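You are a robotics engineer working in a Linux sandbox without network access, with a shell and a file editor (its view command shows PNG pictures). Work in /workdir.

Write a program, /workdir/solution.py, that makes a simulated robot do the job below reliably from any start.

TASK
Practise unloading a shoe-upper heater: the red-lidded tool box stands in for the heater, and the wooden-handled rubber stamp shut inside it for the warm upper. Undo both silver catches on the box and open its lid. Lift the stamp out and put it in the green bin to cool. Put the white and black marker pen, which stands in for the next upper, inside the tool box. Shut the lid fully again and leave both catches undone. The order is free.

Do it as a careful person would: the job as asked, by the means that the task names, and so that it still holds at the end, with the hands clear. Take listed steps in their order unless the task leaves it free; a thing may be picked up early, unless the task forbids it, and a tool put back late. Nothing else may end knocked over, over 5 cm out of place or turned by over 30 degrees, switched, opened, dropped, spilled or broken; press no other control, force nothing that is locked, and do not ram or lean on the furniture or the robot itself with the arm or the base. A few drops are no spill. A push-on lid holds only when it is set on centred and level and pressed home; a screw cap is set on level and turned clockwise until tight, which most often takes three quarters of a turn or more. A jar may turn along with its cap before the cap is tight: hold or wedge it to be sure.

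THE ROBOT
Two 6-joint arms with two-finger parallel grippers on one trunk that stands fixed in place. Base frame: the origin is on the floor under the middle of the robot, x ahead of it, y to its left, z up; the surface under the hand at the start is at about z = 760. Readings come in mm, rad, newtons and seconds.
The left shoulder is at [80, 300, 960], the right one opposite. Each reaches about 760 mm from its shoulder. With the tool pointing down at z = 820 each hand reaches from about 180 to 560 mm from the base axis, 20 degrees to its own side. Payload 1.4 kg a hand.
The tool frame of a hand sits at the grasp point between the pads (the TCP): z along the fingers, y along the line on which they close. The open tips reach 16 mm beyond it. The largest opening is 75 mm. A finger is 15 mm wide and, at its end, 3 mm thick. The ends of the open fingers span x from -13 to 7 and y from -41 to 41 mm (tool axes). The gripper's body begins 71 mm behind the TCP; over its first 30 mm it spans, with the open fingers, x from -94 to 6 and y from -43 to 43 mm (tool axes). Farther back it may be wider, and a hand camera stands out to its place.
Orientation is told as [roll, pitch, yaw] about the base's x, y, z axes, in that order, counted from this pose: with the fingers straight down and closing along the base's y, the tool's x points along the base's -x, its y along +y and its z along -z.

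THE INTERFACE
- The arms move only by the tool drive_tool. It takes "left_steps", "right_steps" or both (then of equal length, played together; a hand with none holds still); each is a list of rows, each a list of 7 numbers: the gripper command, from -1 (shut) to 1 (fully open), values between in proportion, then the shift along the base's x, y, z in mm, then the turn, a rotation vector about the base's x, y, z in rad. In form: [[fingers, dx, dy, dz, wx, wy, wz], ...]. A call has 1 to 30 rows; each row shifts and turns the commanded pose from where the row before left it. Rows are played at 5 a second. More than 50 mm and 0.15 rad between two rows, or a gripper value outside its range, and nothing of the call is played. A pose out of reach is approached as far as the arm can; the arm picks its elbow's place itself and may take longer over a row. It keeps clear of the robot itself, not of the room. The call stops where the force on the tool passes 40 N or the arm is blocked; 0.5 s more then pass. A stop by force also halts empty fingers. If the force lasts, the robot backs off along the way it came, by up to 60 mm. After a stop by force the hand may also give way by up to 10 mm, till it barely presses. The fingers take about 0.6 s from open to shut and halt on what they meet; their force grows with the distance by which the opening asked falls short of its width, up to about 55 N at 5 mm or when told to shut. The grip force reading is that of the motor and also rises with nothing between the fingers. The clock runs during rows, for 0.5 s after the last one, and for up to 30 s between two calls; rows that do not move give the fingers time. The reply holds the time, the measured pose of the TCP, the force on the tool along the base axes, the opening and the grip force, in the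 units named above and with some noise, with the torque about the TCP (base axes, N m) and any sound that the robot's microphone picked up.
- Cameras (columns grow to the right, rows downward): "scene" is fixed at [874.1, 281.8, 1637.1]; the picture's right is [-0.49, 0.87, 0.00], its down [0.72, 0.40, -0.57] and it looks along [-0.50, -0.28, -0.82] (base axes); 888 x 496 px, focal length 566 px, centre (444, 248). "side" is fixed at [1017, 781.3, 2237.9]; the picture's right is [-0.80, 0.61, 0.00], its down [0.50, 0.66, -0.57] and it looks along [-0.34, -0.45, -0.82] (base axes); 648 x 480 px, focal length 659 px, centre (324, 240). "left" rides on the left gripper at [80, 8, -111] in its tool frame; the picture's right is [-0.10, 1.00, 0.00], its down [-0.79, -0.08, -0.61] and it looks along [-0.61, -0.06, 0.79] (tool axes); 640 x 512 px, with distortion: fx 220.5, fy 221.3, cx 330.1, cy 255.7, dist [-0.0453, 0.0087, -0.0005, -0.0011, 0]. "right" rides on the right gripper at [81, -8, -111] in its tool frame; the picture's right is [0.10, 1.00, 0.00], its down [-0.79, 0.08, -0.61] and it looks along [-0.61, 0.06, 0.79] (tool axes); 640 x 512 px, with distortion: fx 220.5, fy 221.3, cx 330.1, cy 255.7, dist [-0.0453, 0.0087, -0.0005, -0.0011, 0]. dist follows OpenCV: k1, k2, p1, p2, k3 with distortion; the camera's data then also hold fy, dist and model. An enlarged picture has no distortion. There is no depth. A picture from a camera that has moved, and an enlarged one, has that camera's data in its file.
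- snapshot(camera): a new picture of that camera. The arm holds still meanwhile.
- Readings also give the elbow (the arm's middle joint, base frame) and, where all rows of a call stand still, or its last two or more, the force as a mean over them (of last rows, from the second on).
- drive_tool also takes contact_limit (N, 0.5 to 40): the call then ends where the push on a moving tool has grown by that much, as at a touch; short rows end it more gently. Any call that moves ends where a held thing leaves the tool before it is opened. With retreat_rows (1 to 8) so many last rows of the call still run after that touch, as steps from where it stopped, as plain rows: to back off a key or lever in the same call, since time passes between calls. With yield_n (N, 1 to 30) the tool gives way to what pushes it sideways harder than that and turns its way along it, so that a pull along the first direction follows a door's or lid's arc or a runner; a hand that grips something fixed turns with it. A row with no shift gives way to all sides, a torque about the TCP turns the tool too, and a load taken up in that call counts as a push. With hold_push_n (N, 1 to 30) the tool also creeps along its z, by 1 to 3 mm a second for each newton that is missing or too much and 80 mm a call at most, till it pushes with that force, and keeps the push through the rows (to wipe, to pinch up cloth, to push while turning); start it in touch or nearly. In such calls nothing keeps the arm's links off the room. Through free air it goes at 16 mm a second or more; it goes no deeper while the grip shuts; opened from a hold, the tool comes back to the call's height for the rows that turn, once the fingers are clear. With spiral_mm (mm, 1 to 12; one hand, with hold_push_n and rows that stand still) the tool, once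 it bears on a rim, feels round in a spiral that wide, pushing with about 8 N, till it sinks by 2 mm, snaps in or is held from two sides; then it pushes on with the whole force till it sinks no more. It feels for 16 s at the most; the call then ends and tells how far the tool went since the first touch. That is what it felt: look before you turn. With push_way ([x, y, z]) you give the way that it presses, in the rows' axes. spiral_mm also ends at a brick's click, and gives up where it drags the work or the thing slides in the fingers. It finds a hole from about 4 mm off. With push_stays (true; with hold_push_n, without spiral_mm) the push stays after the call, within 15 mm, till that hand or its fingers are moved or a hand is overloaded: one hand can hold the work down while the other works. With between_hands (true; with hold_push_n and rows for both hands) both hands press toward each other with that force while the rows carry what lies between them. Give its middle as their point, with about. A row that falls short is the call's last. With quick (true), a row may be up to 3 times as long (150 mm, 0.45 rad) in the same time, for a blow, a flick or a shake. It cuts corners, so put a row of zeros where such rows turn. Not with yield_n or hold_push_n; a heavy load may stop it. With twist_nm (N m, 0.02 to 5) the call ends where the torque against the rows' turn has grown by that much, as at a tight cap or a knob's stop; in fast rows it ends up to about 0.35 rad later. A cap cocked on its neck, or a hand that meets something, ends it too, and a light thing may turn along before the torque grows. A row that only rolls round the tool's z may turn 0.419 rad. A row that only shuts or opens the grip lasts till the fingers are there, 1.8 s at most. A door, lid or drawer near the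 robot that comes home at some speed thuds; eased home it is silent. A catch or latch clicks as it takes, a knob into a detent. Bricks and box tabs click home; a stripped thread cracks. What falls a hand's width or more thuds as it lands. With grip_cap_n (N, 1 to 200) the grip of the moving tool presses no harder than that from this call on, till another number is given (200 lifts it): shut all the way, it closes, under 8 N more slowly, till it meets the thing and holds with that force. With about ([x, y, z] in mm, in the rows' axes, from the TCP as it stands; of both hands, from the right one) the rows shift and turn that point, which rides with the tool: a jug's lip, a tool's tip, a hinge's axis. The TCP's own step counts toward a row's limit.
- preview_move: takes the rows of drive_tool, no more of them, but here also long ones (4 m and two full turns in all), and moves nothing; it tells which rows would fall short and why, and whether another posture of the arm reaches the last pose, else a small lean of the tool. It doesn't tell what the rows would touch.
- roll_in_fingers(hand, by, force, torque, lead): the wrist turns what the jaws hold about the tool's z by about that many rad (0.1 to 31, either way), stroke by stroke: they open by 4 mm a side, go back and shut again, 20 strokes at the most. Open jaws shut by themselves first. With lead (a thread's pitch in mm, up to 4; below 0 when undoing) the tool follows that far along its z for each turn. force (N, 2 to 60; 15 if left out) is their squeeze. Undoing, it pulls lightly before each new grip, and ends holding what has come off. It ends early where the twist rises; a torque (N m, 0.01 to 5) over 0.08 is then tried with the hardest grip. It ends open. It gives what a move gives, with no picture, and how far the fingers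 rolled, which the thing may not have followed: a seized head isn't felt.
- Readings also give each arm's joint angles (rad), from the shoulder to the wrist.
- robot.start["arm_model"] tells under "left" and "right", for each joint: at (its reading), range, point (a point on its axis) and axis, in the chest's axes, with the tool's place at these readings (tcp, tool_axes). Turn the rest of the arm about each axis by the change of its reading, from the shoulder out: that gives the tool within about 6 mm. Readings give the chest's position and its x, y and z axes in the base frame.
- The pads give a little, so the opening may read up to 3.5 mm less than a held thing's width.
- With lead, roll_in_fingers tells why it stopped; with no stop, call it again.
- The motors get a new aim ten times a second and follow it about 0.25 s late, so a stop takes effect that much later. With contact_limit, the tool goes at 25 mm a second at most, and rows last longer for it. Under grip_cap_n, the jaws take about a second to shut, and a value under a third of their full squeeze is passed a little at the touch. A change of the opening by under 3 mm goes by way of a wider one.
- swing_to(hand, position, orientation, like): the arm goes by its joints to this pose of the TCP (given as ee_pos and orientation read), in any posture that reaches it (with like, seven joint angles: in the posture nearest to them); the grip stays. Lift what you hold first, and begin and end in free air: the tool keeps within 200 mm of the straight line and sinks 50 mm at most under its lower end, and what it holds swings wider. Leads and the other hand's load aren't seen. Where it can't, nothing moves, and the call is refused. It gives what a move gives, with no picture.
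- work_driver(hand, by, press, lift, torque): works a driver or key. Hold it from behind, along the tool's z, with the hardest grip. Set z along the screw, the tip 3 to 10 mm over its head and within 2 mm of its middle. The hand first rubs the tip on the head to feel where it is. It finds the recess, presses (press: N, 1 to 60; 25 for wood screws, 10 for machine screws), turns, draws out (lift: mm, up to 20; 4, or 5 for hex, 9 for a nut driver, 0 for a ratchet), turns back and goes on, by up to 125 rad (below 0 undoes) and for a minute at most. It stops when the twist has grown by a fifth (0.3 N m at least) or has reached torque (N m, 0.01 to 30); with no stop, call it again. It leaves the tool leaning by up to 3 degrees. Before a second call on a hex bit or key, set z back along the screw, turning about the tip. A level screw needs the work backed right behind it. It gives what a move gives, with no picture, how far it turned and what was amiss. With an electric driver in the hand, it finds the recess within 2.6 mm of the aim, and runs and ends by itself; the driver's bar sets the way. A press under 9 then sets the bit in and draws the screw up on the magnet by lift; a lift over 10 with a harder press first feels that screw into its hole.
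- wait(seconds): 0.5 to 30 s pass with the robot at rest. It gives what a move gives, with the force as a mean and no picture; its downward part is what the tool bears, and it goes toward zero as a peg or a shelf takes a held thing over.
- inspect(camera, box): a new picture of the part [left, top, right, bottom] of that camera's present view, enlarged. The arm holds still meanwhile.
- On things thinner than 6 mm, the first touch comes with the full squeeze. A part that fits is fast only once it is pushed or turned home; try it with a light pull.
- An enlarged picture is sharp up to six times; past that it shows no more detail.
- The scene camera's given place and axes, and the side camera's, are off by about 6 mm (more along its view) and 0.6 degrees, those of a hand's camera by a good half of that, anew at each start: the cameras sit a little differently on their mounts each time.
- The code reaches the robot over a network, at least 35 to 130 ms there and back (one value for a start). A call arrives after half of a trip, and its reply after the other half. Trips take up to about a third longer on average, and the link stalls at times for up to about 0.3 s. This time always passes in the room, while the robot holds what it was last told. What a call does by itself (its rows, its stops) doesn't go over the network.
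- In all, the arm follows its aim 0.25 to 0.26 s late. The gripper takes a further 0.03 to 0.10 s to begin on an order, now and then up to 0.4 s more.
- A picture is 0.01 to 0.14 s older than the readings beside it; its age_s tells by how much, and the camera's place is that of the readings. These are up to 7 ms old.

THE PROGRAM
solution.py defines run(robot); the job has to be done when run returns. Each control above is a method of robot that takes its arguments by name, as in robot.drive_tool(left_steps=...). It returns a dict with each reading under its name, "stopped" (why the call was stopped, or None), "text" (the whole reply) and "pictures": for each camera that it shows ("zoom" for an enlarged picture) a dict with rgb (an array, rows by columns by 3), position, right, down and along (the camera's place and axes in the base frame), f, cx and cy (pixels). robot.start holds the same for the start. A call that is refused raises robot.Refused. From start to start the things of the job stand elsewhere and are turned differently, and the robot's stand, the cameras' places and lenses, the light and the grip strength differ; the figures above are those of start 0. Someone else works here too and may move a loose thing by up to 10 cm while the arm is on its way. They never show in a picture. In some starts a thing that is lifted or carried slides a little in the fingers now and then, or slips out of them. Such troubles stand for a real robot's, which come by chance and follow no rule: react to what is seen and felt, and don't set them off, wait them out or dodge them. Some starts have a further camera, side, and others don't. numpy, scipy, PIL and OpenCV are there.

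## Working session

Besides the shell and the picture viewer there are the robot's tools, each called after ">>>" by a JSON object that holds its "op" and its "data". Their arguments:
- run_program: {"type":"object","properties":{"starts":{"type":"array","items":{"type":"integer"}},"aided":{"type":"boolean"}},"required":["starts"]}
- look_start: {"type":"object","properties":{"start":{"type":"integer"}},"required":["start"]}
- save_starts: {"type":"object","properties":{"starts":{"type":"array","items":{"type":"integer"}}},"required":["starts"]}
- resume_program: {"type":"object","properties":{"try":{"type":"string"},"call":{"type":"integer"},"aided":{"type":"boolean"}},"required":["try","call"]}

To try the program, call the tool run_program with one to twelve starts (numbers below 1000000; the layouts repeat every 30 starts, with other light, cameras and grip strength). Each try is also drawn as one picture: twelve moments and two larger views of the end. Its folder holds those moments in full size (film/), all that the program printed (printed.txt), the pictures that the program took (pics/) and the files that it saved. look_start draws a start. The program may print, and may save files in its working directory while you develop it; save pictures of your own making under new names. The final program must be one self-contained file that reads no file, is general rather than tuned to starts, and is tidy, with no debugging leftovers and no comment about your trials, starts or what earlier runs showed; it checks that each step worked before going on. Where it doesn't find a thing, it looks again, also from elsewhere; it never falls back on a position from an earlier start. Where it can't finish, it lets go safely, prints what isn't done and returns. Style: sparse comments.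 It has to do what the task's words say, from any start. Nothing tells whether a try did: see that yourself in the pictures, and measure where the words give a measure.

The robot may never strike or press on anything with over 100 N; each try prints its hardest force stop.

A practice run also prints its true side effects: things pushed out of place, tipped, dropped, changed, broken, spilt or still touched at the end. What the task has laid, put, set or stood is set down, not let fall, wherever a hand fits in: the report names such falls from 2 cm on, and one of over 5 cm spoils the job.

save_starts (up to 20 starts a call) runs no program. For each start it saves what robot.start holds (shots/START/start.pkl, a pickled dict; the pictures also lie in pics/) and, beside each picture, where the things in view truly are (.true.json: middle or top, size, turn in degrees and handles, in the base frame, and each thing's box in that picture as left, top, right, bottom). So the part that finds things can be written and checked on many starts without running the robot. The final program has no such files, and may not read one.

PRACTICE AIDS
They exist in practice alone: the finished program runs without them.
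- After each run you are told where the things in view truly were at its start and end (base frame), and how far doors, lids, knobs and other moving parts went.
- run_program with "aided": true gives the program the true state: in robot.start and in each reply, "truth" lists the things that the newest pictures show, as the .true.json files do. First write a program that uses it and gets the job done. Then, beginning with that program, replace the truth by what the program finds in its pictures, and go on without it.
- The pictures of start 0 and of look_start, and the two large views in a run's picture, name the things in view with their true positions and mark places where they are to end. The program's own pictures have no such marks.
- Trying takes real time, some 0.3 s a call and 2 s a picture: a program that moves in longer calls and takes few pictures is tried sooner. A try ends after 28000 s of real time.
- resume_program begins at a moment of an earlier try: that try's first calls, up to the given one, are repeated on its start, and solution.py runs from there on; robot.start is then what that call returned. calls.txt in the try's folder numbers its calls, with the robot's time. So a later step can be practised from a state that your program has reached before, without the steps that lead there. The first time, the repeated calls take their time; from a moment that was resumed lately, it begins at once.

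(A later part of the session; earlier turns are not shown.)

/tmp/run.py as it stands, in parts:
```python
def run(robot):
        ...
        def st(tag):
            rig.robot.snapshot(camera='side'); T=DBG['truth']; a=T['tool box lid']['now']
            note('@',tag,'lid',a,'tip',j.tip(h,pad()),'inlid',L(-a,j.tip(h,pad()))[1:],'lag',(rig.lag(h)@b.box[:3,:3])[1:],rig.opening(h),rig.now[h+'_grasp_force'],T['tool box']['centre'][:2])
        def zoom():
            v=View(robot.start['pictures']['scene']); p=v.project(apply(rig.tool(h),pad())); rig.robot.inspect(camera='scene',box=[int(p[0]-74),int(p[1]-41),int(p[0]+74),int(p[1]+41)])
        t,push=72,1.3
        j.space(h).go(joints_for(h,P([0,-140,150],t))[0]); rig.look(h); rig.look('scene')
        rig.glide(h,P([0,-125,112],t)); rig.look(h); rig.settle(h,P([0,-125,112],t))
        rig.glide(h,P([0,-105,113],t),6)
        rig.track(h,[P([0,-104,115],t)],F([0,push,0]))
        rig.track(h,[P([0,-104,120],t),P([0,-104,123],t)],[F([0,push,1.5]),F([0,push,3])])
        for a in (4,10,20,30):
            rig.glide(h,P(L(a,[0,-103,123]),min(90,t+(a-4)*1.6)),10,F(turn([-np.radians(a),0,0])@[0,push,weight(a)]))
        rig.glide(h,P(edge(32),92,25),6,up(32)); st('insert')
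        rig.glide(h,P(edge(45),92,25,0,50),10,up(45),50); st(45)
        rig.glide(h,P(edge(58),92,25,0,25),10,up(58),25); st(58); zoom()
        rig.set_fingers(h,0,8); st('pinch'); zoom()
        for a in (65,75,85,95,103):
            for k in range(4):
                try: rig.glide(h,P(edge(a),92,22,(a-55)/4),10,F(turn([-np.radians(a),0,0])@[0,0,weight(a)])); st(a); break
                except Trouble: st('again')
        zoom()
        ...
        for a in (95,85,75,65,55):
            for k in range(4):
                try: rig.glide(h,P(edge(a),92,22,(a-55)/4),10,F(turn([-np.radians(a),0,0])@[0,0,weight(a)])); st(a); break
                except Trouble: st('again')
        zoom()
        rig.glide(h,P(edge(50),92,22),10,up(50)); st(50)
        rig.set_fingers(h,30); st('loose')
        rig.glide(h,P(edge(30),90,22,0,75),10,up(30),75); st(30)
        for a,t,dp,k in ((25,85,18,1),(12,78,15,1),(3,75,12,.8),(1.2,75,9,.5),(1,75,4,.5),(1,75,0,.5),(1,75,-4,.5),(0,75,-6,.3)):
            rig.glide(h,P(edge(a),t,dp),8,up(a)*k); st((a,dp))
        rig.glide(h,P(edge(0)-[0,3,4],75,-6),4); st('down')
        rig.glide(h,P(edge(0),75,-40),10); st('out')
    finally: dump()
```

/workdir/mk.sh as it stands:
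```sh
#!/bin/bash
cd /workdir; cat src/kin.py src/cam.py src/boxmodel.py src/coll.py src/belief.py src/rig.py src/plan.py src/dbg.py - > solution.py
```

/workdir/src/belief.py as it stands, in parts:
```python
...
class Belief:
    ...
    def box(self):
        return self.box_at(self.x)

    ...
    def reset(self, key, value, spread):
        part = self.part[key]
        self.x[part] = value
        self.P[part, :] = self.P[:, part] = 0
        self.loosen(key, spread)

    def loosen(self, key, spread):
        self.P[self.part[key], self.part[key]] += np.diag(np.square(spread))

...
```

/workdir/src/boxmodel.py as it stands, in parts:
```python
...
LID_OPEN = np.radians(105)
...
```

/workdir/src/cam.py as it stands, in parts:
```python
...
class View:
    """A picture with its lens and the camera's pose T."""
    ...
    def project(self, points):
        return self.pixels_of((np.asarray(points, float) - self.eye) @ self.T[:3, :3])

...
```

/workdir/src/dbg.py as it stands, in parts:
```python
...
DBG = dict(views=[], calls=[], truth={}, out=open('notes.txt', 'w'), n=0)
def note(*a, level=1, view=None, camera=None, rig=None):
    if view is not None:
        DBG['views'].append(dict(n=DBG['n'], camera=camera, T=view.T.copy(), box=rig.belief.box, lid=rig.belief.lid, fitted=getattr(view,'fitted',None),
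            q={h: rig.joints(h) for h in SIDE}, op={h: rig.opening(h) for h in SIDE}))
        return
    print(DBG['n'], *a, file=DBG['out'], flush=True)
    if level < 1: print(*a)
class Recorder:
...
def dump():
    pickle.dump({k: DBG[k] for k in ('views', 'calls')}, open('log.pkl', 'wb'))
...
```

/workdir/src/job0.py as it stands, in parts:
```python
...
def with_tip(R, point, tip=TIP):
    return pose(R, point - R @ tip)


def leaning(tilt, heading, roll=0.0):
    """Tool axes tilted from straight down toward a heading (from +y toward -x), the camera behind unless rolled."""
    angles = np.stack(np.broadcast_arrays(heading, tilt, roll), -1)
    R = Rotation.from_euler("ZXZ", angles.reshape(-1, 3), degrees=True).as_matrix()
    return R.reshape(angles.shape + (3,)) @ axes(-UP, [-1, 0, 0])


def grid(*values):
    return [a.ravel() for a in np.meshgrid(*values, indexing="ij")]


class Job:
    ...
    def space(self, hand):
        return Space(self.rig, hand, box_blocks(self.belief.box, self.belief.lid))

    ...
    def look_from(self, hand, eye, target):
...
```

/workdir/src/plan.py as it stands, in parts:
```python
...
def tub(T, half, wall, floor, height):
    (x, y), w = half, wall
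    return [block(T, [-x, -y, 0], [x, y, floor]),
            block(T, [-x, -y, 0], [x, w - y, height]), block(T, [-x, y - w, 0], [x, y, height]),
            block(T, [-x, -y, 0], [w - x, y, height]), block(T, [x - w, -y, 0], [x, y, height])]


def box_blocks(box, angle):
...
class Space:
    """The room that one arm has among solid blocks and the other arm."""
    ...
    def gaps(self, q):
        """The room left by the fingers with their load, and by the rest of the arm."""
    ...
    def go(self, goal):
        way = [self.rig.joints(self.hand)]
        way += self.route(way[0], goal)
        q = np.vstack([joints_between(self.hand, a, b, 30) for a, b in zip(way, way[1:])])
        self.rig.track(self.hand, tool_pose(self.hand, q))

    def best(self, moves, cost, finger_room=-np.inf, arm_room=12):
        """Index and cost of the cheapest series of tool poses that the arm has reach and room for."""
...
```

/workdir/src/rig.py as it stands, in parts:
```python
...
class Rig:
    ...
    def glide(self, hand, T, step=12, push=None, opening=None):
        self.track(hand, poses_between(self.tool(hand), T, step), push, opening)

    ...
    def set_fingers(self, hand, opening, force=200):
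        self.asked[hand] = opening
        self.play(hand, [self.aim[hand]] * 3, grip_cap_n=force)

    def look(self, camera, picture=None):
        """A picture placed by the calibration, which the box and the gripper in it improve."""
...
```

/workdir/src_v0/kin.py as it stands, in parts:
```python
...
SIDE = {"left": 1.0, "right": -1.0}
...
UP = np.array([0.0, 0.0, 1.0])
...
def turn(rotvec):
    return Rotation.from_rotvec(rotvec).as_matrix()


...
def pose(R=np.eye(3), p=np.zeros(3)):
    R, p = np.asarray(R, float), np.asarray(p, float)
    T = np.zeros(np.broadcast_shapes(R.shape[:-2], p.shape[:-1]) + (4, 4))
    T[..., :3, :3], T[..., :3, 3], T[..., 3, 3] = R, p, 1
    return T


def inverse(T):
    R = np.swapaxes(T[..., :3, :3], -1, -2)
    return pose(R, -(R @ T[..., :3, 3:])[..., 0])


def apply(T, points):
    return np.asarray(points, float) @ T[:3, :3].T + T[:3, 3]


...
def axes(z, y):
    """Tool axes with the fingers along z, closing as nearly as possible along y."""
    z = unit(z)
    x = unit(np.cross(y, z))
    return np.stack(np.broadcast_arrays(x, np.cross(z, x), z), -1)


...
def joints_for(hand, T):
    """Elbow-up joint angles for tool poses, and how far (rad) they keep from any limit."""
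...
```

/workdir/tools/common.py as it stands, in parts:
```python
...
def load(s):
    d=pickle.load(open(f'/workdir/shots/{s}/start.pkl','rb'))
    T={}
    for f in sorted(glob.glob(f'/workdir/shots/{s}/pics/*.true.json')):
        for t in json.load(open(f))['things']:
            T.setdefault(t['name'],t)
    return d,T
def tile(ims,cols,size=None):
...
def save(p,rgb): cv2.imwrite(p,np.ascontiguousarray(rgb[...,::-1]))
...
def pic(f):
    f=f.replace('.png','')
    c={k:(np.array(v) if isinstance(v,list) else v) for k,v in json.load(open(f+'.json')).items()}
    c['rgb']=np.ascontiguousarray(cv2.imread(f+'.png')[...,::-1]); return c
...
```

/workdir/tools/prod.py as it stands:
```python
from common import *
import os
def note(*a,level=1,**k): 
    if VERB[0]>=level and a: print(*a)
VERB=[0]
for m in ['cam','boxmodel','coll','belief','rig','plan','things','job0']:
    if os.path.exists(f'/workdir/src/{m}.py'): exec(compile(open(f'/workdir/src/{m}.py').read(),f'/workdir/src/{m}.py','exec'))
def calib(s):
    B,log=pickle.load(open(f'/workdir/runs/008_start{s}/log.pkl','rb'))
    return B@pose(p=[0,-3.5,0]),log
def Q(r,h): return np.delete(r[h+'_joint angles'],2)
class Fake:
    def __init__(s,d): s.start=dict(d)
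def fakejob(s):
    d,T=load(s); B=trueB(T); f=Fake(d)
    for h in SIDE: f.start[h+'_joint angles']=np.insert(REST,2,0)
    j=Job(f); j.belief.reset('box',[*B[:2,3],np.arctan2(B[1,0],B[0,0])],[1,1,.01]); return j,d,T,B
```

```bash
cd /workdir/tools; tail -n +21 ../runs/014_start0/notes.txt | cut -c1-130; python - <<'E'
from common import *
d='/workdir/runs/014_start0/pics/'
fs=sorted(glob.glob(d+'*zoom.png'))[2:3]+sorted(glob.glob(d+'*left.png'))[-4:]+sorted(glob.glob(d+'*right.png'))[-3:]
save('/workdir/v/a.png',tile([pic(f)['rgb'] for f in fs],4,(460,368)))
E
```

```text
51 @ insert lid 33.9 tip [ -1.4 -46.9 241.8] inlid [-86.6 136.5] lag [ -3.5 -12.6] 74.9 0.0 [575.0, 61.0]
53 @ 45 lid 46.0 tip [ -0.7 -16.3 275.8] inlid [-88.2 141.5] lag [ -1.9 -10.9] 50.5 0.9 [574.0, 63.0]
55 @ 58 lid 56.3 tip [  0.2  19.8 299.9] inlid [-88.2 149.9] lag [ -2.  -11.6] 24.8 0.1 [572.0, 65.0]
58 @ pinch lid 56.7 tip [  0.4  21.3 300.4] inlid [-88.  150.1] lag [ -0.3 -13.2] 20.5 8.1 [571.0, 65.0]
61 @ 65 lid 63.8 tip [ -1.9  41.6 313.7] inlid [-92.7 150. ] lag [-0.2 -1.2] 14.8 4.7 [570.0, 66.0]
62 stopped stopped in row 3 (left hand): the held thing left the tool; the commanded pose is now the measured one
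63 @ again lid 68.6 tip [ -2.4  55.3 320.7] inlid [-95.6 148.5] lag [0. 0.] 10.9 5.4 [570.0, 66.0]
65 @ 75 lid 72.4 tip [ -1.3  70.2 324.1] inlid [-95.6 150.4] lag [-5.2  1.8] 10.5 4.3 [570.0, 66.0]
67 @ 85 lid 81.6 tip [ -3.6 104.4 331.7] inlid [-99.7 152.7] lag [-6.1  2.2] 10.0 4.8 [570.0, 66.0]
69 @ 95 lid 91.1 tip [ -4.  140.1 327.3] inlid [-97.9 154.2] lag [-5.5 -3.3] 14.1 8.8 [570.0, 66.0]
71 @ 103 lid 99.1 tip [ -4.9 167.8 321.2] inlid [-98.4 153.8] lag [-5.1 -9.8] 18.3 8.7 [570.0, 66.0]
74 @ let go lid 105.0 tip [ -6.5 169.4 315.5] inlid [-95.4 135.7] lag [-4.5  0.1] 50.3 0.2 [570.0, 67.0]
77    fit n=32 share=0.51 surprise=2 d=[ 2.  -0.3  0. ] [ 0.   0.1  0.1 -0.8]
79    fit n=76 share=0.54 surprise=2 d=[ 0.3 -1.2 -0.8] [ 0.2 -0.1  0.2  0.3]
81    fit n=8 share=0.07 surprise=1 d=[-1.   0.  -0.8] [ 0.1 -0.1 -0.1 -0. ]
83    fit n=74 share=0.56 surprise=2 d=[-1.  -1.3 -0.5] [ 0.1 -0.1  0.1 -0.1]
85    fit n=59 share=0.37 surprise=1 d=[-0.4 -0.3 -0.1] [-0.   0.  -0.  -0.7]
86    fit n=116 share=0.59 surprise=2 d=[-0.7  0.  -1.3] [ 0.   0.   0.  -0.7]
88    fit n=132 share=0.78 surprise=2 d=[-1.  -0.3  0.2] [-0.1 -0.5  0.1 -0. ]
90    fit n=107 share=0.74 surprise=2 d=[-0.2 -2.  -0.8] [0.3 0.3 0.2 0.1]
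92    fit n=78 share=0.79 surprise=2 d=[-2.5 -0.7  2.2] [-0.1  0.2  0.   0. ]
93 lid 103.8129695691911
96    fit n=35 share=0.56 surprise=1 d=[ 1.1 -0.6  1.4] [ 0.1 -0.1  0.1 -0. ]
98 @ in lid 105.0 tip [ -2.3 175.5 308.5] inlid [-90.2 143.4] lag [-4.9  5.9] 45.1 0.1 [570.0, 67.0]
100 @ pinch lid 105.0 tip [ -4.1 176.  316. ] inlid [-97.5 141.9] lag [-4.1  0.2] 18.2 6.0 [570.0, 67.0]
102 stopped stopped in row 4 (left hand): the held thing left the tool; the commanded pose is now the measured one
103 @ again lid 105.0 tip [ -4.5 158.1 323.5] inlid [-100.2  122.6] lag [0. 0.] 5.1 3.3 [571.0, 65.0]
105 @ 95 lid 103.5 tip [ -5.2 148.3 327.5] inlid [-101.7  117.6] lag [  6.5 -11.5] 4.6 8.1 [570.0, 66.0]
106 stopped stopped in row 4 (left hand): the held thing left the tool; the commanded pose is now the measured one
107 @ again lid 105.0 tip [ -3.1 111.2 329.8] inlid [-94.1  75.7] lag [0. 0.] 0.0 39.8 [570.0, 66.0]
108 stopped stopped in row 1 (left hand): the held thing left the tool; the commanded pose is now the measured one
109 @ again lid 105.0 tip [ -4.  110.7 329.8] inlid [-94.   75.3] lag [0. 0.] 0.0 39.9 [570.0, 66.0]
111 @ 85 lid 105.0 tip [ -2.5 109.  324. ] inlid [-88.   75.1] lag [ 2.8 -7.3] 0.0 40.2 [570.0, 66.0]
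113 @ 75 lid 105.0 tip [ -1.2  75.1 319.1] inlid [-74.5  43.6] lag [ 4.3 -7.8] 0.0 39.9 [570.0, 66.0]
115 @ 65 lid 105.0 tip [ -0.1  40.8 310.1] inlid [-56.8  12.9] lag [ 3.7 -6.3] 0.0 39.9 [570.0, 66.0]
117 @ 55 lid 105.0 tip [  0.5   8.6 295. ] inlid [-33.9 -14.4] lag [ 2.4 -6.4] 0.0 40.0 [570.0, 66.0]
120 @ 50 lid 105.0 tip [  1.8  -6.  295.7] inlid [-30.9 -28.6] lag [ 3.  -5.9] 0.0 40.2 [570.0, 66.0]
122 @ loose lid 105.0 tip [  1.5  -5.3 281.4] inlid [-17.2 -24.2] lag [ 2.6 -5.3] 30.1 0.0 [570.0, 66.0]
124 @ 30 lid 105.0 tip [ -0.3 -49.4 243.5] inlid [ 30.7 -57. ] lag [ 3.3 -5.3] 74.9 0.0 [570.0, 66.0]
126 @ (25, 18) lid 105.0 tip [  0.6 -61.8 225.6] inlid [ 51.3 -64.4] lag [ 2.1 -3.9] 74.9 0.0 [570.0, 66.0]
128 @ (12, 15) lid 105.0 tip [ -3.  -77.8 184.3] inlid [ 95.3 -69.1] lag [0.9 7.3] 74.9 0.1 [570.0, 66.0]
130 @ (3, 12) lid 105.0 tip [ -3.8 -84.6 147.2] inlid [132.9 -66.1] lag [1.8 6.3] 74.9 0.0 [570.0, 66.0]
132 @ (1.2, 9) lid 105.0 tip [ -2.8 -90.5 135.5] inlid [145.7 -68.7] lag [1.3 6.9] 74.9 0.0 [570.0, 66.0]
134 @ (1, 4) lid 105.0 tip [  0.4 -94.9 131.9] inlid [150.3 -72.1] lag [2.5 2.3] 74.9 0.2 [570.0, 66.0]
136 @ (1, 0) lid 105.0 tip [  0.1 -99.4 132. ] inlid [151.4 -76.5] lag [ 1.6 -5. ] 74.9 0.1 [570.0, 66.0]
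138 @ (1, -4) lid 105.0 tip [  -1.5 -103.6  135.3] inlid [149.3 -81.4] lag [ 1.3 -2.9] 74.9 0.0 [570.0, 66.0]
140 @ (0, -6) lid 105.0 tip [  -2.3 -106.3  130.9] inlid [154.3 -82.9] lag [1.5 7.1] 74.9 0.0 [570.0, 66.0]
142 @ down lid 105.0 tip [  -0.  -109.3  124.5] inlid [161.2 -84.1] lag [3.2 8.2] 74.8 0.1 [570.0, 66.0]
144 @ out lid 105.0 tip [   2.  -141.8  130.9] inlid [ 163.5 -117.2] lag [ 1.5 -2.6] 74.9 0.1 [570.0, 66.0]
```

View /workdir/v/a.png

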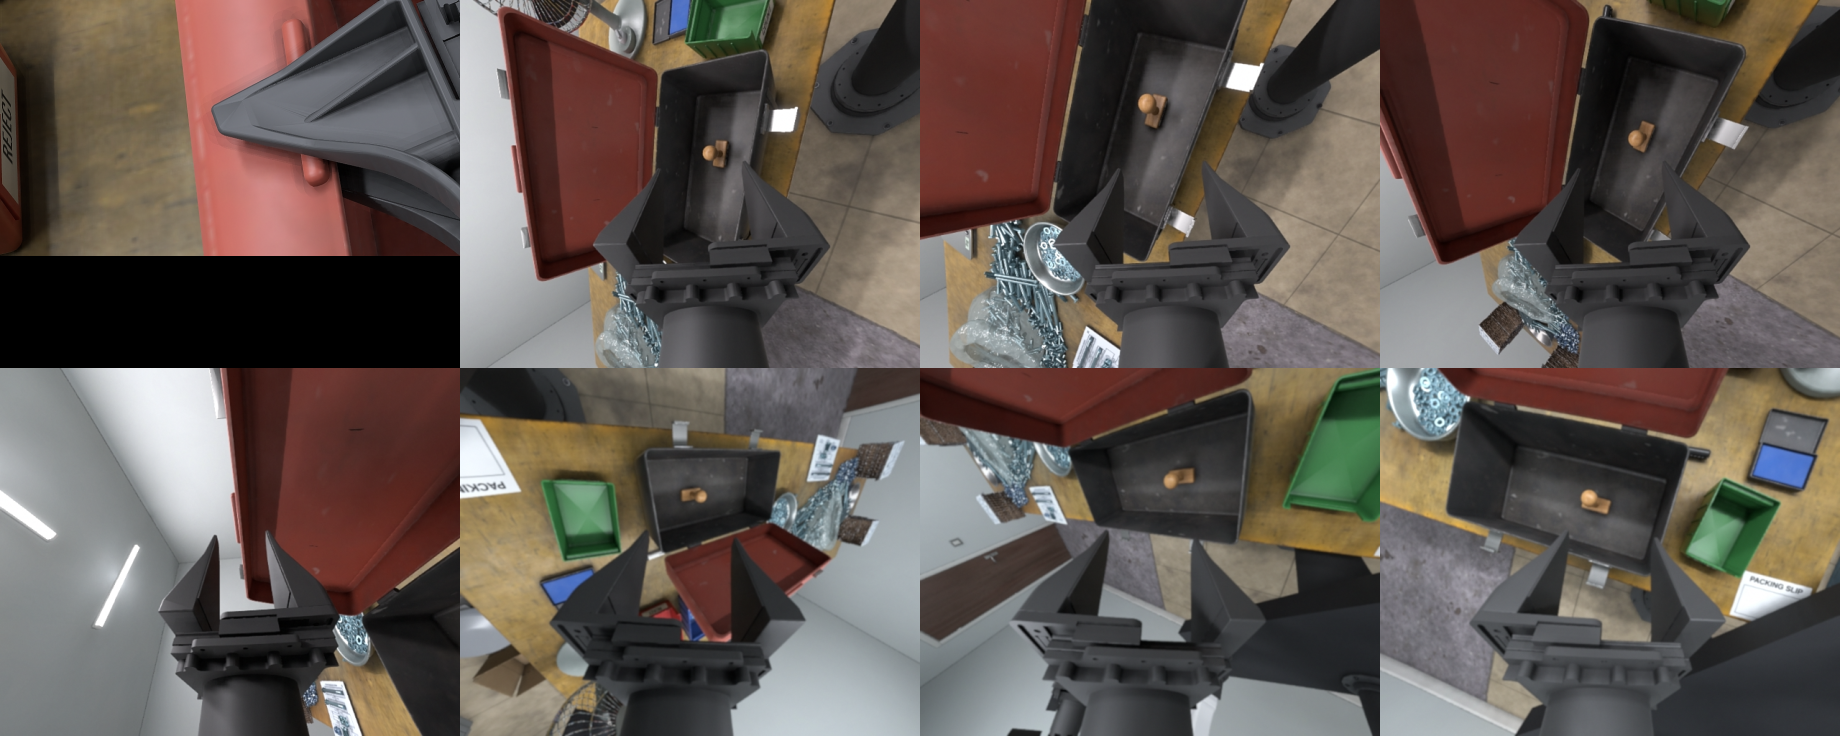

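```bash
cd /workdir; cat >> src/dbg.py <<'E'
def checkpoint(job, name):
    r = job.rig.robot; job.rig.robot = None
    pickle.dump((DBG['n'], {k: v for k, v in job.__dict__.items() if k not in ('rig', 'belief', 'views')}, {k: v for k, v in job.rig.__dict__.items() if k != 'belief'}, job.belief.__dict__, r.start), open(name + '.ckpt', 'wb'))
    job.rig.robot = r; note('checkpoint', name, DBG['n'], level=0)
def restore(robot, path):
    n, a, b, c, start = pickle.load(open(path, 'rb'))
    r = Recorder(robot); r.start = start; job = Job(r); DBG['n'] = n
    job.__dict__.update(a); job.rig.__dict__.update(b); job.rig.robot = r; job.belief.__dict__.update(c)
    return job
E
python - <<'E'
s=open('/tmp/run.py').read()
a=s.index("        rig.glide(h,P(edge(32),92,25),6,up(32))"); b=s.index("        for a,t,dp,k in")
s=s[:a]+'''        tang=lambda a,r=0: F(turn([-np.radians(a),0,0])@[0,r,weight(a)])
        def swing(a,t,dp,hd):
            for k in range(4):
                try: rig.glide(h,P(edge(a),t,dp,hd),6,tang(a)); st(a); break
                except Trouble: st('again')
        rig.glide(h,P(edge(45),92,22,0,50),10,tang(45,0.3),50); st(45)
        rig.glide(h,P(edge(58),92,25,0,25),10,tang(58,0.3),25); st(58)
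        rig.set_fingers(h,0,8); st('pinch')
        for a,t in ((70,96),(85,92),(100,88)): swing(a,t,24,(a-55)/4)
        rig.set_fingers(h,50); st('let go')
        b.reset('lid',LID_OPEN,[0.002]); b.loosen('box',[4,4,.015])
        rig.glide(h,P(edge(105)-[0,0,20],92,-50,12),20); rig.set_fingers(h,75); rig.look(h)
        for eye in ([50,-200,400],[130,-60,330]):
            j.look_from(h,apply(b.box,eye),apply(b.box,[50,0,80]))
        checkpoint(j,'open')
        rig.set_fingers(h,45)
        G=lambda depth: b.box@with_tip(leaning(88,12,90),edge(105)+[0,0,1],np.array([0,0,16-depth]))
        j.space(h).go(joints_for(h,G(-40))[0]); rig.look(h); rig.glide(h,G(28)); st('in'); rig.set_fingers(h,0,25); st('pinch'); zoom()
        for a,t in ((100,88),(94,89),(86,92)): swing(a,t,26,(a-55)/4)
        rig.set_fingers(h,0,10)
        for a,t in ((75,97),(60,95)): swing(a,t,24,(a-55)/4)
        rig.set_fingers(h,28); st('loose')
        rig.glide(h,P(edge(45),92,24,0,50),10,up(45)*.7,50); st(45)
        rig.glide(h,P(edge(30),90,22,0,75),10,up(30),75); st(30)
'''+s[b:]
open('/tmp/run.py','w').write(s)
E
cat src/job0.py /tmp/run.py | ./mk.sh
```

```text
(no output)
```

>>> {"op": "run_program", "data": {"starts": [0], "aided": true}}

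```text
start 0: the program ran to its end; ended at 124 s after 114 calls; force stops 0; side effects: none; picture: runs/015_start0/film.png
truly, at the start (base frame, mm): left tool box catch middle [574.0, 220.0, 880.0], turned to 0.1 degrees (shut 0.0, open 80.0); right tool box catch middle [416.0, 62.0, 880.0], turned to 0.1 degrees (shut 0.0, open 80.0); tool box lid middle [575.0, 62.0, 927.0], turned to -0.0 degrees (shut 0.0, open 105.0); rubber stamp middle [541.0, 25.0, 803.0], turned -135.0 degrees; counting bin middle [359.0, -173.0, 795.0], turned -143.0 degrees; marker pen middle [551.0, -180.0, 769.0], turned -131.0 degrees; tool box middle [575.0, 62.0, 821.0], turned -135.0 degrees; ink pad middle [438.0, -368.0, 768.0], turned -135.0 degrees; battery fan speed dial middle [582.0, -469.0, 807.0], turned to 0.0 degrees (shut 0.0, open 120.0); paper packing slip middle [161.0, -210.0, 760.0], its own corners [[173.0, -120.0, 761.0], [72.0, -228.0, 760.0], [148.0, -300.0, 760.0], [249.0, -192.0, 761.0]], 100% lying open; battery fan middle [576.0, -539.0, 959.0], turned 175.0 degrees; battery fan vanes middle [579.0, -497.0, 1025.0], turned to 0.0 degrees (shut 0.0, open 180.0); reject bin middle [732.0, -414.0, 805.0], turned -135.0 degrees; rusty small nut middle [728.0, -438.0, 769.0], turned -90.0 degrees; small washer middle [778.0, -273.0, 765.0], turned -106.0 degrees; small washer middle [788.0, -302.0, 765.0], turned -113.0 degrees
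truly, at the end (base frame, mm): left tool box catch middle [545.0, 249.0, 854.0], turned to 80.0 degrees (shut 0.0, open 80.0); right tool box catch middle [386.0, 92.0, 854.0], turned to 80.0 degrees (shut 0.0, open 80.0); tool box lid middle [554.0, 81.0, 927.0], turned to -0.0 degrees (shut 0.0, open 105.0); counting bin middle [359.0, -173.0, 795.0], turned -143.0 degrees; marker pen middle [551.0, -180.0, 769.0], turned -131.0 degrees; tool box middle [554.0, 82.0, 821.0], turned -135.0 degrees; battery fan vanes middle [579.0, -497.0, 1025.0], turned to 0.0 degrees (shut 0.0, open 180.0); ink pad middle [438.0, -368.0, 768.0], turned -135.0 degrees; battery fan middle [576.0, -539.0, 959.0], turned 175.0 degrees; battery fan speed dial middle [582.0, -469.0, 807.0], turned to 0.0 degrees (shut 0.0, open 120.0); paper packing slip middle [161.0, -210.0, 760.0], its own corners [[173.0, -120.0, 761.0], [72.0, -228.0, 760.0], [148.0, -300.0, 760.0], [249.0, -192.0, 761.0]], 100% lying open
truly, parts that move: left tool box catch turns from 0 (shut) to 80 (open) degrees: 0.1 at the start, 0.1 to 80 on the way, 80 at the end; right tool box catch turns from 0 (shut) to 80 (open) degrees: 0.1 at the start, 0 to 80 on the way, 80 at the end; tool box lid turns from 0 (shut) to 105 (open) degrees: -0 at the start, -0 to 105 on the way, -0 at the end; battery fan speed dial turns from 0 (shut) to 120 (open) degrees: 0 at the start, 0 to 0 on the way, 0 at the end; battery fan vanes turns from 0 (shut) to 180 (open) degrees: 0 at the start, 0 to 0 on the way, 0 at the end
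checkpoint open 69
```

```bash
cd /workdir/tools; tail -n +21 ../runs/015_start0/notes.txt | cut -c1-130
```

```text
50 @ 45 lid 43.9 tip [  0.9 -19.3 268.3] inlid [-84.3 141.1] lag [-2.5 -7.7] 49.9 0.5 [575.0, 62.0]
52 @ 58 lid 54.9 tip [  0.5  20.5 294.2] inlid [-82.4 151.9] lag [-2.1 -5.9] 23.4 0.9 [574.0, 63.0]
54 @ pinch lid 58.6 tip [ -1.1  24.1 303.2] inlid [-89.6 147.4] lag [1.  0.5] 18.9 4.6 [569.0, 68.0]
56 @ 70 lid 68.1 tip [ -1.5  56.9 322.1] inlid [-96.1 152.3] lag [-2.5 -4.3] 10.1 9.0 [568.0, 68.0]
58 @ 85 lid 82.1 tip [ -4.4 108.6 330.4] inlid [-98.1 154.9] lag [-3.7  1.3] 9.7 7.3 [568.0, 68.0]
60 @ 100 lid 96.8 tip [ -6.3 162.2 321.6] inlid [-96.9 156.4] lag [-2.5 -6.3] 15.1 6.3 [568.0, 68.0]
62 @ let go lid 105.0 tip [ -6.  163.4 310. ] inlid [-88.5 131.3] lag [-1.1 -0.7] 50.1 0.1 [568.0, 68.0]
65    fit n=36 share=0.58 surprise=4 d=[ 1.4 -3.9  3.7] [ 0.9 -0.  -0.1 -0. ]
67    fit n=113 share=0.84 surprise=1 d=[-1.6 -1.9  0.6] [ 0.1  0.  -0.2 -0. ]
69    fit n=85 share=0.90 surprise=0 d=[ 0.3  0.2 -0.1] [-0.1  0.  -0.  -0. ]
69 checkpoint open 69
72    fit n=46 share=0.75 surprise=1 d=[ 1.5 -0.4  0.2] [ 0.1 -0.   0.1 -0. ]
74 @ in lid 105.0 tip [ -5.5 185.4 307.1] inlid [-91.4 153.3] lag [-2.2  7.3] 45.0 0.1 [568.0, 68.0]
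76 @ pinch lid 104.9 tip [ -5.3 186.  314.4] inlid [-98.6 152.4] lag [-1.5  1.4] 18.2 25.7 [568.0, 68.0]
79 @ 100 lid 100.0 tip [ -8.6 166.7 321.4] inlid [-99.  149.5] lag [  3.7 -17. ] 15.2 26.0 [568.0, 68.0]
81 @ 94 lid 93.9 tip [ -8.3 144.7 326.8] inlid [-98.9 148.8] lag [  2.9 -10.8] 13.2 21.4 [568.0, 68.0]
83 @ 86 lid 85.8 tip [ -6.9 115.7 330. ] inlid [-98.7 148.8] lag [ 2.4 -6.1] 11.4 26.3 [568.0, 68.0]
86 @ 75 lid 75.1 tip [ -4.4  76.9 328.1] inlid [-98.7 148.3] lag [ 4.3 -2.1] 10.6 6.7 [568.0, 68.0]
88 @ 60 lid 60.7 tip [ -3.5  26.7 307.7] inlid [-93.  144.7] lag [ 3.4 -1.9] 11.9 11.2 [568.0, 68.0]
90 @ loose lid 52.9 tip [ -1.6  26.1 295.3] inlid [-78.8 163.6] lag [ 2.3 -6.2] 28.1 0.4 [568.0, 68.0]
92 @ 45 lid 36.1 tip [ -0.1 -16.6 249.3] inlid [-66.8 153. ] lag [  5.7 -32.9] 50.4 1.9 [564.0, 71.0]
94 @ 30 lid 27.0 tip [  0.6 -51.3 221.1] inlid [-78.2 139.1] lag [  4.3 -26.4] 75.2 0.0 [557.0, 78.0]
96 @ (25, 18) lid 23.7 tip [  1.4 -63.7 206.4] inlid [-82.5 131.3] lag [  2.4 -22.2] 75.2 0.1 [556.0, 80.0]
98 @ (12, 15) lid 14.0 tip [  3.  -80.4 168.8] inlid [-85.7 122.4] lag [ 0.8 -8.1] 75.2 0.0 [556.0, 80.0]
100 @ (3, 12) lid 5.5 tip [  2.5 -88.  136.3] inlid [-88.3 117.7] lag [-0.4 -6.1] 75.2 0.0 [556.0, 80.0]
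102 @ (1.2, 9) lid 2.0 tip [  1.7 -93.8 124.5] inlid [-93.7 117.5] lag [-0.7 -6.5] 75.2 0.1 [556.0, 80.0]
104 @ (1, 4) lid 1.7 tip [  1.8 -97.5 124.4] inlid [-97.4 118.3] lag [  0.1 -13.8] 75.2 0.0 [556.0, 80.0]
106 @ (1, 0) lid 1.6 tip [   1.5 -101.4  124.7] inlid [-101.3  118.9] lag [  1.1 -12.5] 75.2 0.0 [555.0, 80.0]
108 @ (1, -4) lid 1.4 tip [   2.1 -104.9  125.7] inlid [-104.9  120.5] lag [  0.7 -14.6] 75.2 0.1 [555.0, 80.0]
110 @ (0, -6) lid 1.4 tip [   2.3 -106.6  124.6] inlid [-106.5  119.4] lag [ 1.7 -5.9] 75.2 0.2 [555.0, 80.0]
112 @ down lid 1.4 tip [   2.3 -106.9  123.7] inlid [-106.9  118.5] lag [5.6 7. ] 75.2 0.0 [555.0, 80.0]
113 heard thud
114 @ out lid -0.0 tip [   0.4 -140.9  133.6] inlid [-140.9  133.6] lag [2.4 0.2] 75.2 0.0 [554.0, 82.0]
```

```bash
cd /workdir/tools; cat > feas.py <<'E'
from prod import *
def frame(t,z=760): return pose(turn([0,0,np.radians(t['yaw'])]),[*t['centre'][:2],z])
def pen_grasps():
    s,a,b,f=grid(np.arange(-50,51,12.5),np.arange(-70,71,5),np.arange(-30,31,5),[0,180])
    R=Rotation.from_euler('XYZ',np.c_[b,a,f],degrees=True).as_matrix()@axes(-UP,[0,1,0])
    return with_tip(R,np.c_[s,0*s,0*s+9],np.array([0,0,10.])),s,a,b
if __name__=='__main__':
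  for s in range(30):
    j,d,T,B=fakejob(s); Bi=inverse(B)
    P=frame(T['marker pen']); N=frame(T['counting bin'])
    out=f"{s:2d} pen {apply(Bi,P[:3,3])[:2].astype(int)} {int((T['marker pen']['yaw']-T['tool box']['yaw']+90)%180-90):4d}"
    G,ss,a,b=pen_grasps()
    for h in SIDE:
        sp=Space(j.rig,h,box_blocks(B,0)+tub(N,[55,75],4,4,70)); sp.opening=36
        M=P@G; M=np.stack([M,M@pose(p=[0,0,-40])],1)
        k,c=sp.best(M,(ss/35)**2+(a/40)**2+(b/12)**2,finger_room=-12,arm_room=8)
        if np.isfinite(c): out+=f' {h[0]}: s{ss[k]:4.0f} a{a[k]:4d} b{b[k]:4d} c{c:4.1f} gaps {np.array(sp.gaps(joints_for(h,M[k,0])[0])).round(0)}'
    out+=f" | bin {apply(Bi,N[:3,3])[:2].astype(int)}"
    for h in SIDE:
        sp=Space(j.rig,h,box_blocks(B,LID_OPEN)+tub(N,[55,75],4,4,70)); sp.opening=55; ok=[]
        for t in (0,10,20,30,40,50):
          good=0
          for r in np.arange(-180,180,30) if t else [0]:
            R=leaning(t,np.arange(0,360,10),r)
            c1=sp.best(with_tip(R,apply(B,[50,0,67]),np.zeros(3))[:,None],np.zeros(36))[1]
            c2=sp.best(with_tip(R,apply(N,[0,0,67]),np.zeros(3))[:,None],np.zeros(36))[1]
            good+=np.isfinite(c1+c2)
          if good: ok.append(t)
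        out+=f' {h[0]}{ok}'
    print(out)
E
python feas.py
```

```text
 0 pen [187 151]    4 r: s   0 a  20 b  -5 c 1.4 gaps [0. 8.] | bin [318  11] l[10, 20, 30, 40, 50] r[20, 30, 40]
 1 pen [144 161]   -3 r: s   0 a  20 b  -5 c 1.0 gaps [ 0. 18.] | bin [310 -74] l[10, 20, 30, 40, 50] r[20, 30, 40]
 2 pen [164 160]  -10 r: s   0 a -10 b   5 c 0.8 gaps [ 1. 17.] | bin [316 -34] l[0, 10, 20, 30, 40, 50] r[20, 30, 40]
 3 pen [251 176]  -46 r: s   0 a   0 b   0 c 0.0 gaps [ 3. 45.] | bin [306   0] l[10, 20, 30, 40, 50] r[20, 30, 40]
 4 pen [294 102]   -3 r: s -12 a -25 b -30 c 7.9 gaps [-7. 37.] | bin [ 321 -101] l[] r[40]
 5 pen [310  86]  -15 r: s   0 a -10 b   5 c 0.3 gaps [ 1. 27.] | bin [289 -55] l[20, 30, 40] r[20, 30, 40]
 6 pen [402  50]   81 l: s  38 a -30 b  -5 c 2.9 gaps [ 0. 12.] r: s   0 a   5 b   0 c 0.0 gaps [ 3. 31.] | bin [295 -28] l[0, 10, 20, 30, 40, 50] r[20, 30, 40]
 7 pen [207 163]   -9 r: s   0 a -15 b   5 c 0.5 gaps [ 1. 24.] | bin [303 -54] l[20, 30, 40] r[20, 30, 40]
 8 pen [228 183]   35 r: s   0 a  15 b   0 c 0.2 gaps [ 4. 28.] | bin [316 -60] l[10, 20, 30, 40, 50] r[20, 30, 40]
 9 pen [327  84]    6 l: s   0 a  -5 b  30 c 7.7 gaps [-7. 10.] r: s   0 a  10 b   0 c 0.1 gaps [ 3. 29.] | bin [316 -65] l[10, 20, 30, 40, 50] r[20, 30, 40]
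10 pen [155 195]   -7 r: s   0 a  25 b   0 c 0.4 gaps [ 2. 42.] | bin [292 -25] l[0, 10, 20, 30, 40] r[30]
11 pen [268 147]  -49 r: s   0 a   0 b   0 c 0.0 gaps [ 3. 34.] | bin [321 -86] l[10, 20, 30, 40, 50] r[10, 20, 30, 40]
12 pen [222 142]    5 r: s  12 a  35 b  -5 c 1.9 gaps [-0. 11.] | bin [336  14] l[0, 10, 20, 30, 40, 50] r[20, 30, 40]
13 pen [193 192]    6 r: s   0 a   0 b   0 c 0.0 gaps [ 3. 35.] | bin [311   7] l[0, 10, 20, 30, 40, 50] r[10, 20, 30, 40]
14 pen [211 207]  -11 r: s   0 a -20 b   0 c 0.2 gaps [ 2. 56.] | bin [339  35] l[30, 40] r[20, 30, 40]
15 pen [218 187]   25 r: s   0 a -15 b   0 c 0.3 gaps [ 4. 40.] | bin [ 316 -103] l[20, 30, 40] r[20, 30, 40]
16 pen [259 194]   23 r: s   0 a  10 b   0 c 0.1 gaps [ 4. 43.] | bin [337 -32] l[10, 20, 30, 40, 50] r[10, 20, 30, 40]
17 pen [272 163]  -58 r: s   0 a   0 b   0 c 0.0 gaps [ 3. 51.] | bin [299 -99] l[20, 30, 40, 50] r[10, 20, 30, 40]
18 pen [171 214]  -64 r: s  12 a  25 b  -5 c 1.1 gaps [ 0. 21.] | bin [301 -72] l[10, 20, 30, 40, 50] r[30, 40]
19 pen [186 206]  -50 r: s -12 a -20 b   5 c 1.1 gaps [ 0. 18.] | bin [287   3] l[10, 20, 30, 40, 50] r[30, 40]
20 pen [247 180]  -47 r: s -12 a -15 b   5 c 0.9 gaps [ 1. 20.] | bin [385  27] l[20, 30, 40] r[40]
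21 pen [256 173]  -13 r: s   0 a  -5 b   0 c 0.0 gaps [ 3. 35.] | bin [369  30] l[0, 10, 20, 30, 40] r[30]
22 pen [219 199]   13 r: s   0 a  15 b   0 c 0.1 gaps [ 2. 37.] | bin [318   3] l[0, 10, 20, 30, 40] r[30]
23 pen [280 142]  -80 r: s   0 a   0 b   0 c 0.0 gaps [ 3. 48.] | bin [298 -79] l[10, 20, 30, 40, 50] r[30, 40]
24 pen [232 187]  -32 r: s   0 a  -5 b   0 c 0.0 gaps [ 3. 44.] | bin [305 -89] l[20, 30, 40, 50] r[10, 20, 30, 40]
25 pen [293 153]   65 r: s   0 a   0 b   0 c 0.0 gaps [ 3. 34.] | bin [325  -5] l[10, 20, 30, 40, 50] r[20, 30, 40]
26 pen [290  21]  -24 l: s   0 a -20 b  -5 c 1.8 gaps [0. 9.] r: s -12 a -15 b   5 c 0.7 gaps [ 1. 23.] | bin [328 -94] l[10, 20, 30, 40, 50] r[30, 40]
27 pen [142 170]  -35 | bin [316 -79] l[] r[20, 30, 40]
28 pen [195 224]  -90 r: s -12 a   5 b -15 c 2.3 gaps [-2. 21.] | bin [302 -99] l[20, 30, 40, 50] r[10, 20, 30, 40]
29 pen [205 171]   -9 r: s   0 a -10 b   5 c 0.2 gaps [ 1. 30.] | bin [306 -36] l[10, 20, 30, 40, 50] r[20, 30, 40]
```

```bash
cd /workdir/tools; cat > feas2.py <<'E'
from feas import *
for s in (27,4):
    j,d,T,B=fakejob(s); Bi=inverse(B)
    P=frame(T['marker pen']); N=frame(T['counting bin'])
    ss,a,b,f,c=grid([-58,-50,-35,-20,0,20,35,50,58],np.arange(-75,76,5),np.arange(-40,41,5),[0,180],np.arange(-50,51,10))
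    R=Rotation.from_euler('ZXYZ',np.c_[c,b,a,f],degrees=True).as_matrix()@axes(-UP,[0,1,0])
    M=P@with_tip(R,np.c_[ss,0*ss,0*ss+9],np.array([0,0,10.]))
    for h in SIDE:
        q,sl=joints_for(h,M); ok=np.nonzero(sl>-0.02)[0]
        sp=Space(j.rig,h,box_blocks(B,0)+tub(N,[55,75],4,4,70)); sp.opening=36
        if not len(ok): continue
        gf,ga=sp.gaps(q[ok]); good=(ga>2)&(gf>-14)
        cost=((ss/45)**2+(b/12)**2+(c/20)**2)[ok]
        print(s,h,len(ok),good.sum())
        for i in np.argsort(np.where(good,cost,1e9))[:min(12,good.sum())]:
            k=ok[i]; print('  s',ss[k],'a',a[k],'b',b[k],'f',f[k],'c',c[k],'gaps',gf[i].round(),ga[i].round(),'slack',sl[k].round(2),q[k])
d,T=load(27); save('/workdir/v/a.png',tile([d['pictures']['scene']['rgb'],d['pictures']['side']['rgb']],2))
E
python feas2.py
```

```text
Traceback (most recent call last):
  File "/workdir/tools/feas2.py", line 6, in <module>
    R=Rotation.from_euler('ZXYZ',np.c_[c,b,a,f],degrees=True).as_matrix()@axes(-UP,[0,1,0])
      ~~~~~~~~~~~~~~~~~~~^^^^^^^^^^^^^^^^^^^^^^^^^^^^^^^^^^^^
  File "scipy/spatial/transform/_rotation.pyx", line 1413, in scipy.spatial.transform._rotation.Rotation.from_euler
ValueError: Expected axis specification to be a non-empty string of upto 3 characters, got ZXYZ
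```

View /workdir/v/a.png

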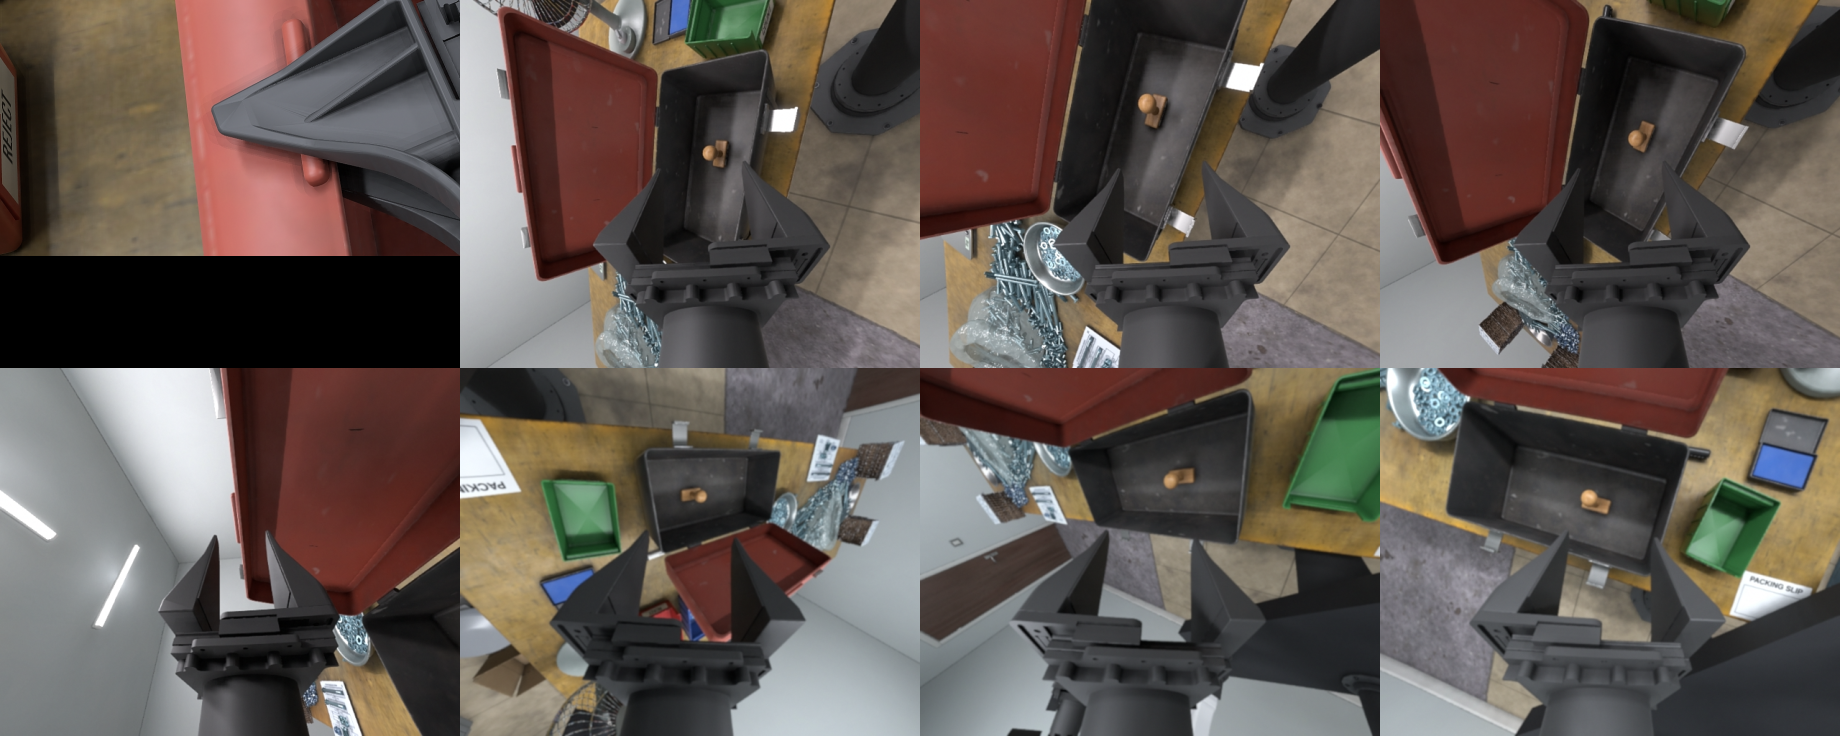

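```bash
cd /workdir/tools; sed -i "s/R=Rotation.from_euler('ZXYZ',np.c_\[c,b,a,f\],degrees=True).as_matrix()/R=turn(np.radians(c)[:,None]*UP)@Rotation.from_euler('XYZ',np.c_[b,a,f],degrees=True).as_matrix()/" feas2.py; python feas2.py
```

```text
27 right 4871 1
  s 58 a 45 b -40 f 180 c -40 gaps -10.0 7.0 slack 0.19 [0.07 1.4  0.68 0.22 0.95 0.39]
4 right 8058 2147
  s 0 a -50 b -10 f 0 c -30 gaps -2.0 3.0 slack 0.05 [ 0.05  1.4   0.54  0.49  0.98 -0.8 ]
  s 20 a -50 b -10 f 0 c -30 gaps -2.0 3.0 slack 0.01 [ 0.09  1.42  0.5   0.49  1.01 -0.77]
  s -20 a -50 b -10 f 0 c -30 gaps -2.0 3.0 slack 0.07 [ 0.02  1.39  0.56  0.5   0.96 -0.83]
  s -35 a -50 b -10 f 0 c -30 gaps -2.0 3.0 slack 0.07 [-0.01  1.39  0.56  0.51  0.95 -0.86]
  s 0 a -45 b -20 f 0 c -20 gaps -5.0 15.0 slack 0.14 [ 0.07  1.36  0.63  0.48  1.02 -1.05]
  s 0 a -30 b -20 f 180 c -20 gaps -2.0 16.0 slack 0.07 [0.01 1.42 0.56 0.63 1.23 1.98]
  s 0 a -50 b -20 f 0 c -20 gaps -5.0 2.0 slack 0.24 [ 0.05  1.33  0.73  0.36  0.93 -1.04]
  s 0 a -35 b -20 f 180 c -20 gaps -2.0 6.0 slack 0.08 [-0.01  1.42  0.62  0.55  1.13  1.98]
  s 0 a -50 b -15 f 0 c -30 gaps -4.0 3.0 slack 0.3 [ 0.07  1.3   0.79  0.3   1.03 -0.83]
  s 0 a -45 b -15 f 0 c -30 gaps -3.0 16.0 slack 0.13 [ 0.09  1.35  0.62  0.46  1.11 -0.85]
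  s -20 a -45 b -20 f 0 c -20 gaps -5.0 15.0 slack 0.16 [ 0.04  1.34  0.65  0.48  1.   -1.08]
  s 20 a -50 b -20 f 0 c -20 gaps -5.0 2.0 slack 0.22 [ 0.08  1.34  0.71  0.35  0.96 -1.01]
```

```bash
cd /workdir; (cat src/job0.py; cat <<'E'
def run(robot):
    j=restore(robot,'/workdir/runs/015_start0/open.ckpt'); rig=j.rig; b=j.belief; out=[]
    for h,eye,t,r in (('left',[50,-190,330],[50,0,45],70),('left',[50,-10,260],[50,0,45],70),('right',[330,0,300],[50,0,45],70),('right',[450,0,220],[318,11,35],120),('right',[320,-100,300],[318,11,35],120),('right',[330,170,230],[187,151,9],90)):
        v=j.look_from(h,apply(b.box,eye),apply(b.box,t)); P=apply(b.box,t); p=v.project(P); w=r*220/apply(inverse(v.T),P)[2]
        g=rig.robot.snapshot(camera=h)['pictures'][h]
        z=rig.robot.inspect(camera=h,box=[int(max(p[0]-w*1.25,0)),int(max(p[1]-w,0)),int(p[0]+w*1.25),int(p[1]+w)])['pictures']['zoom']
        out.append((z,v.T@inverse(View(g).T)@View(z).T,b.box))
    rig.robot.snapshot(camera='side')
    pickle.dump((out,DBG['truth']),open('z.pkl','wb'))
E
) | ./mk.sh
```

```text
(no output)
```

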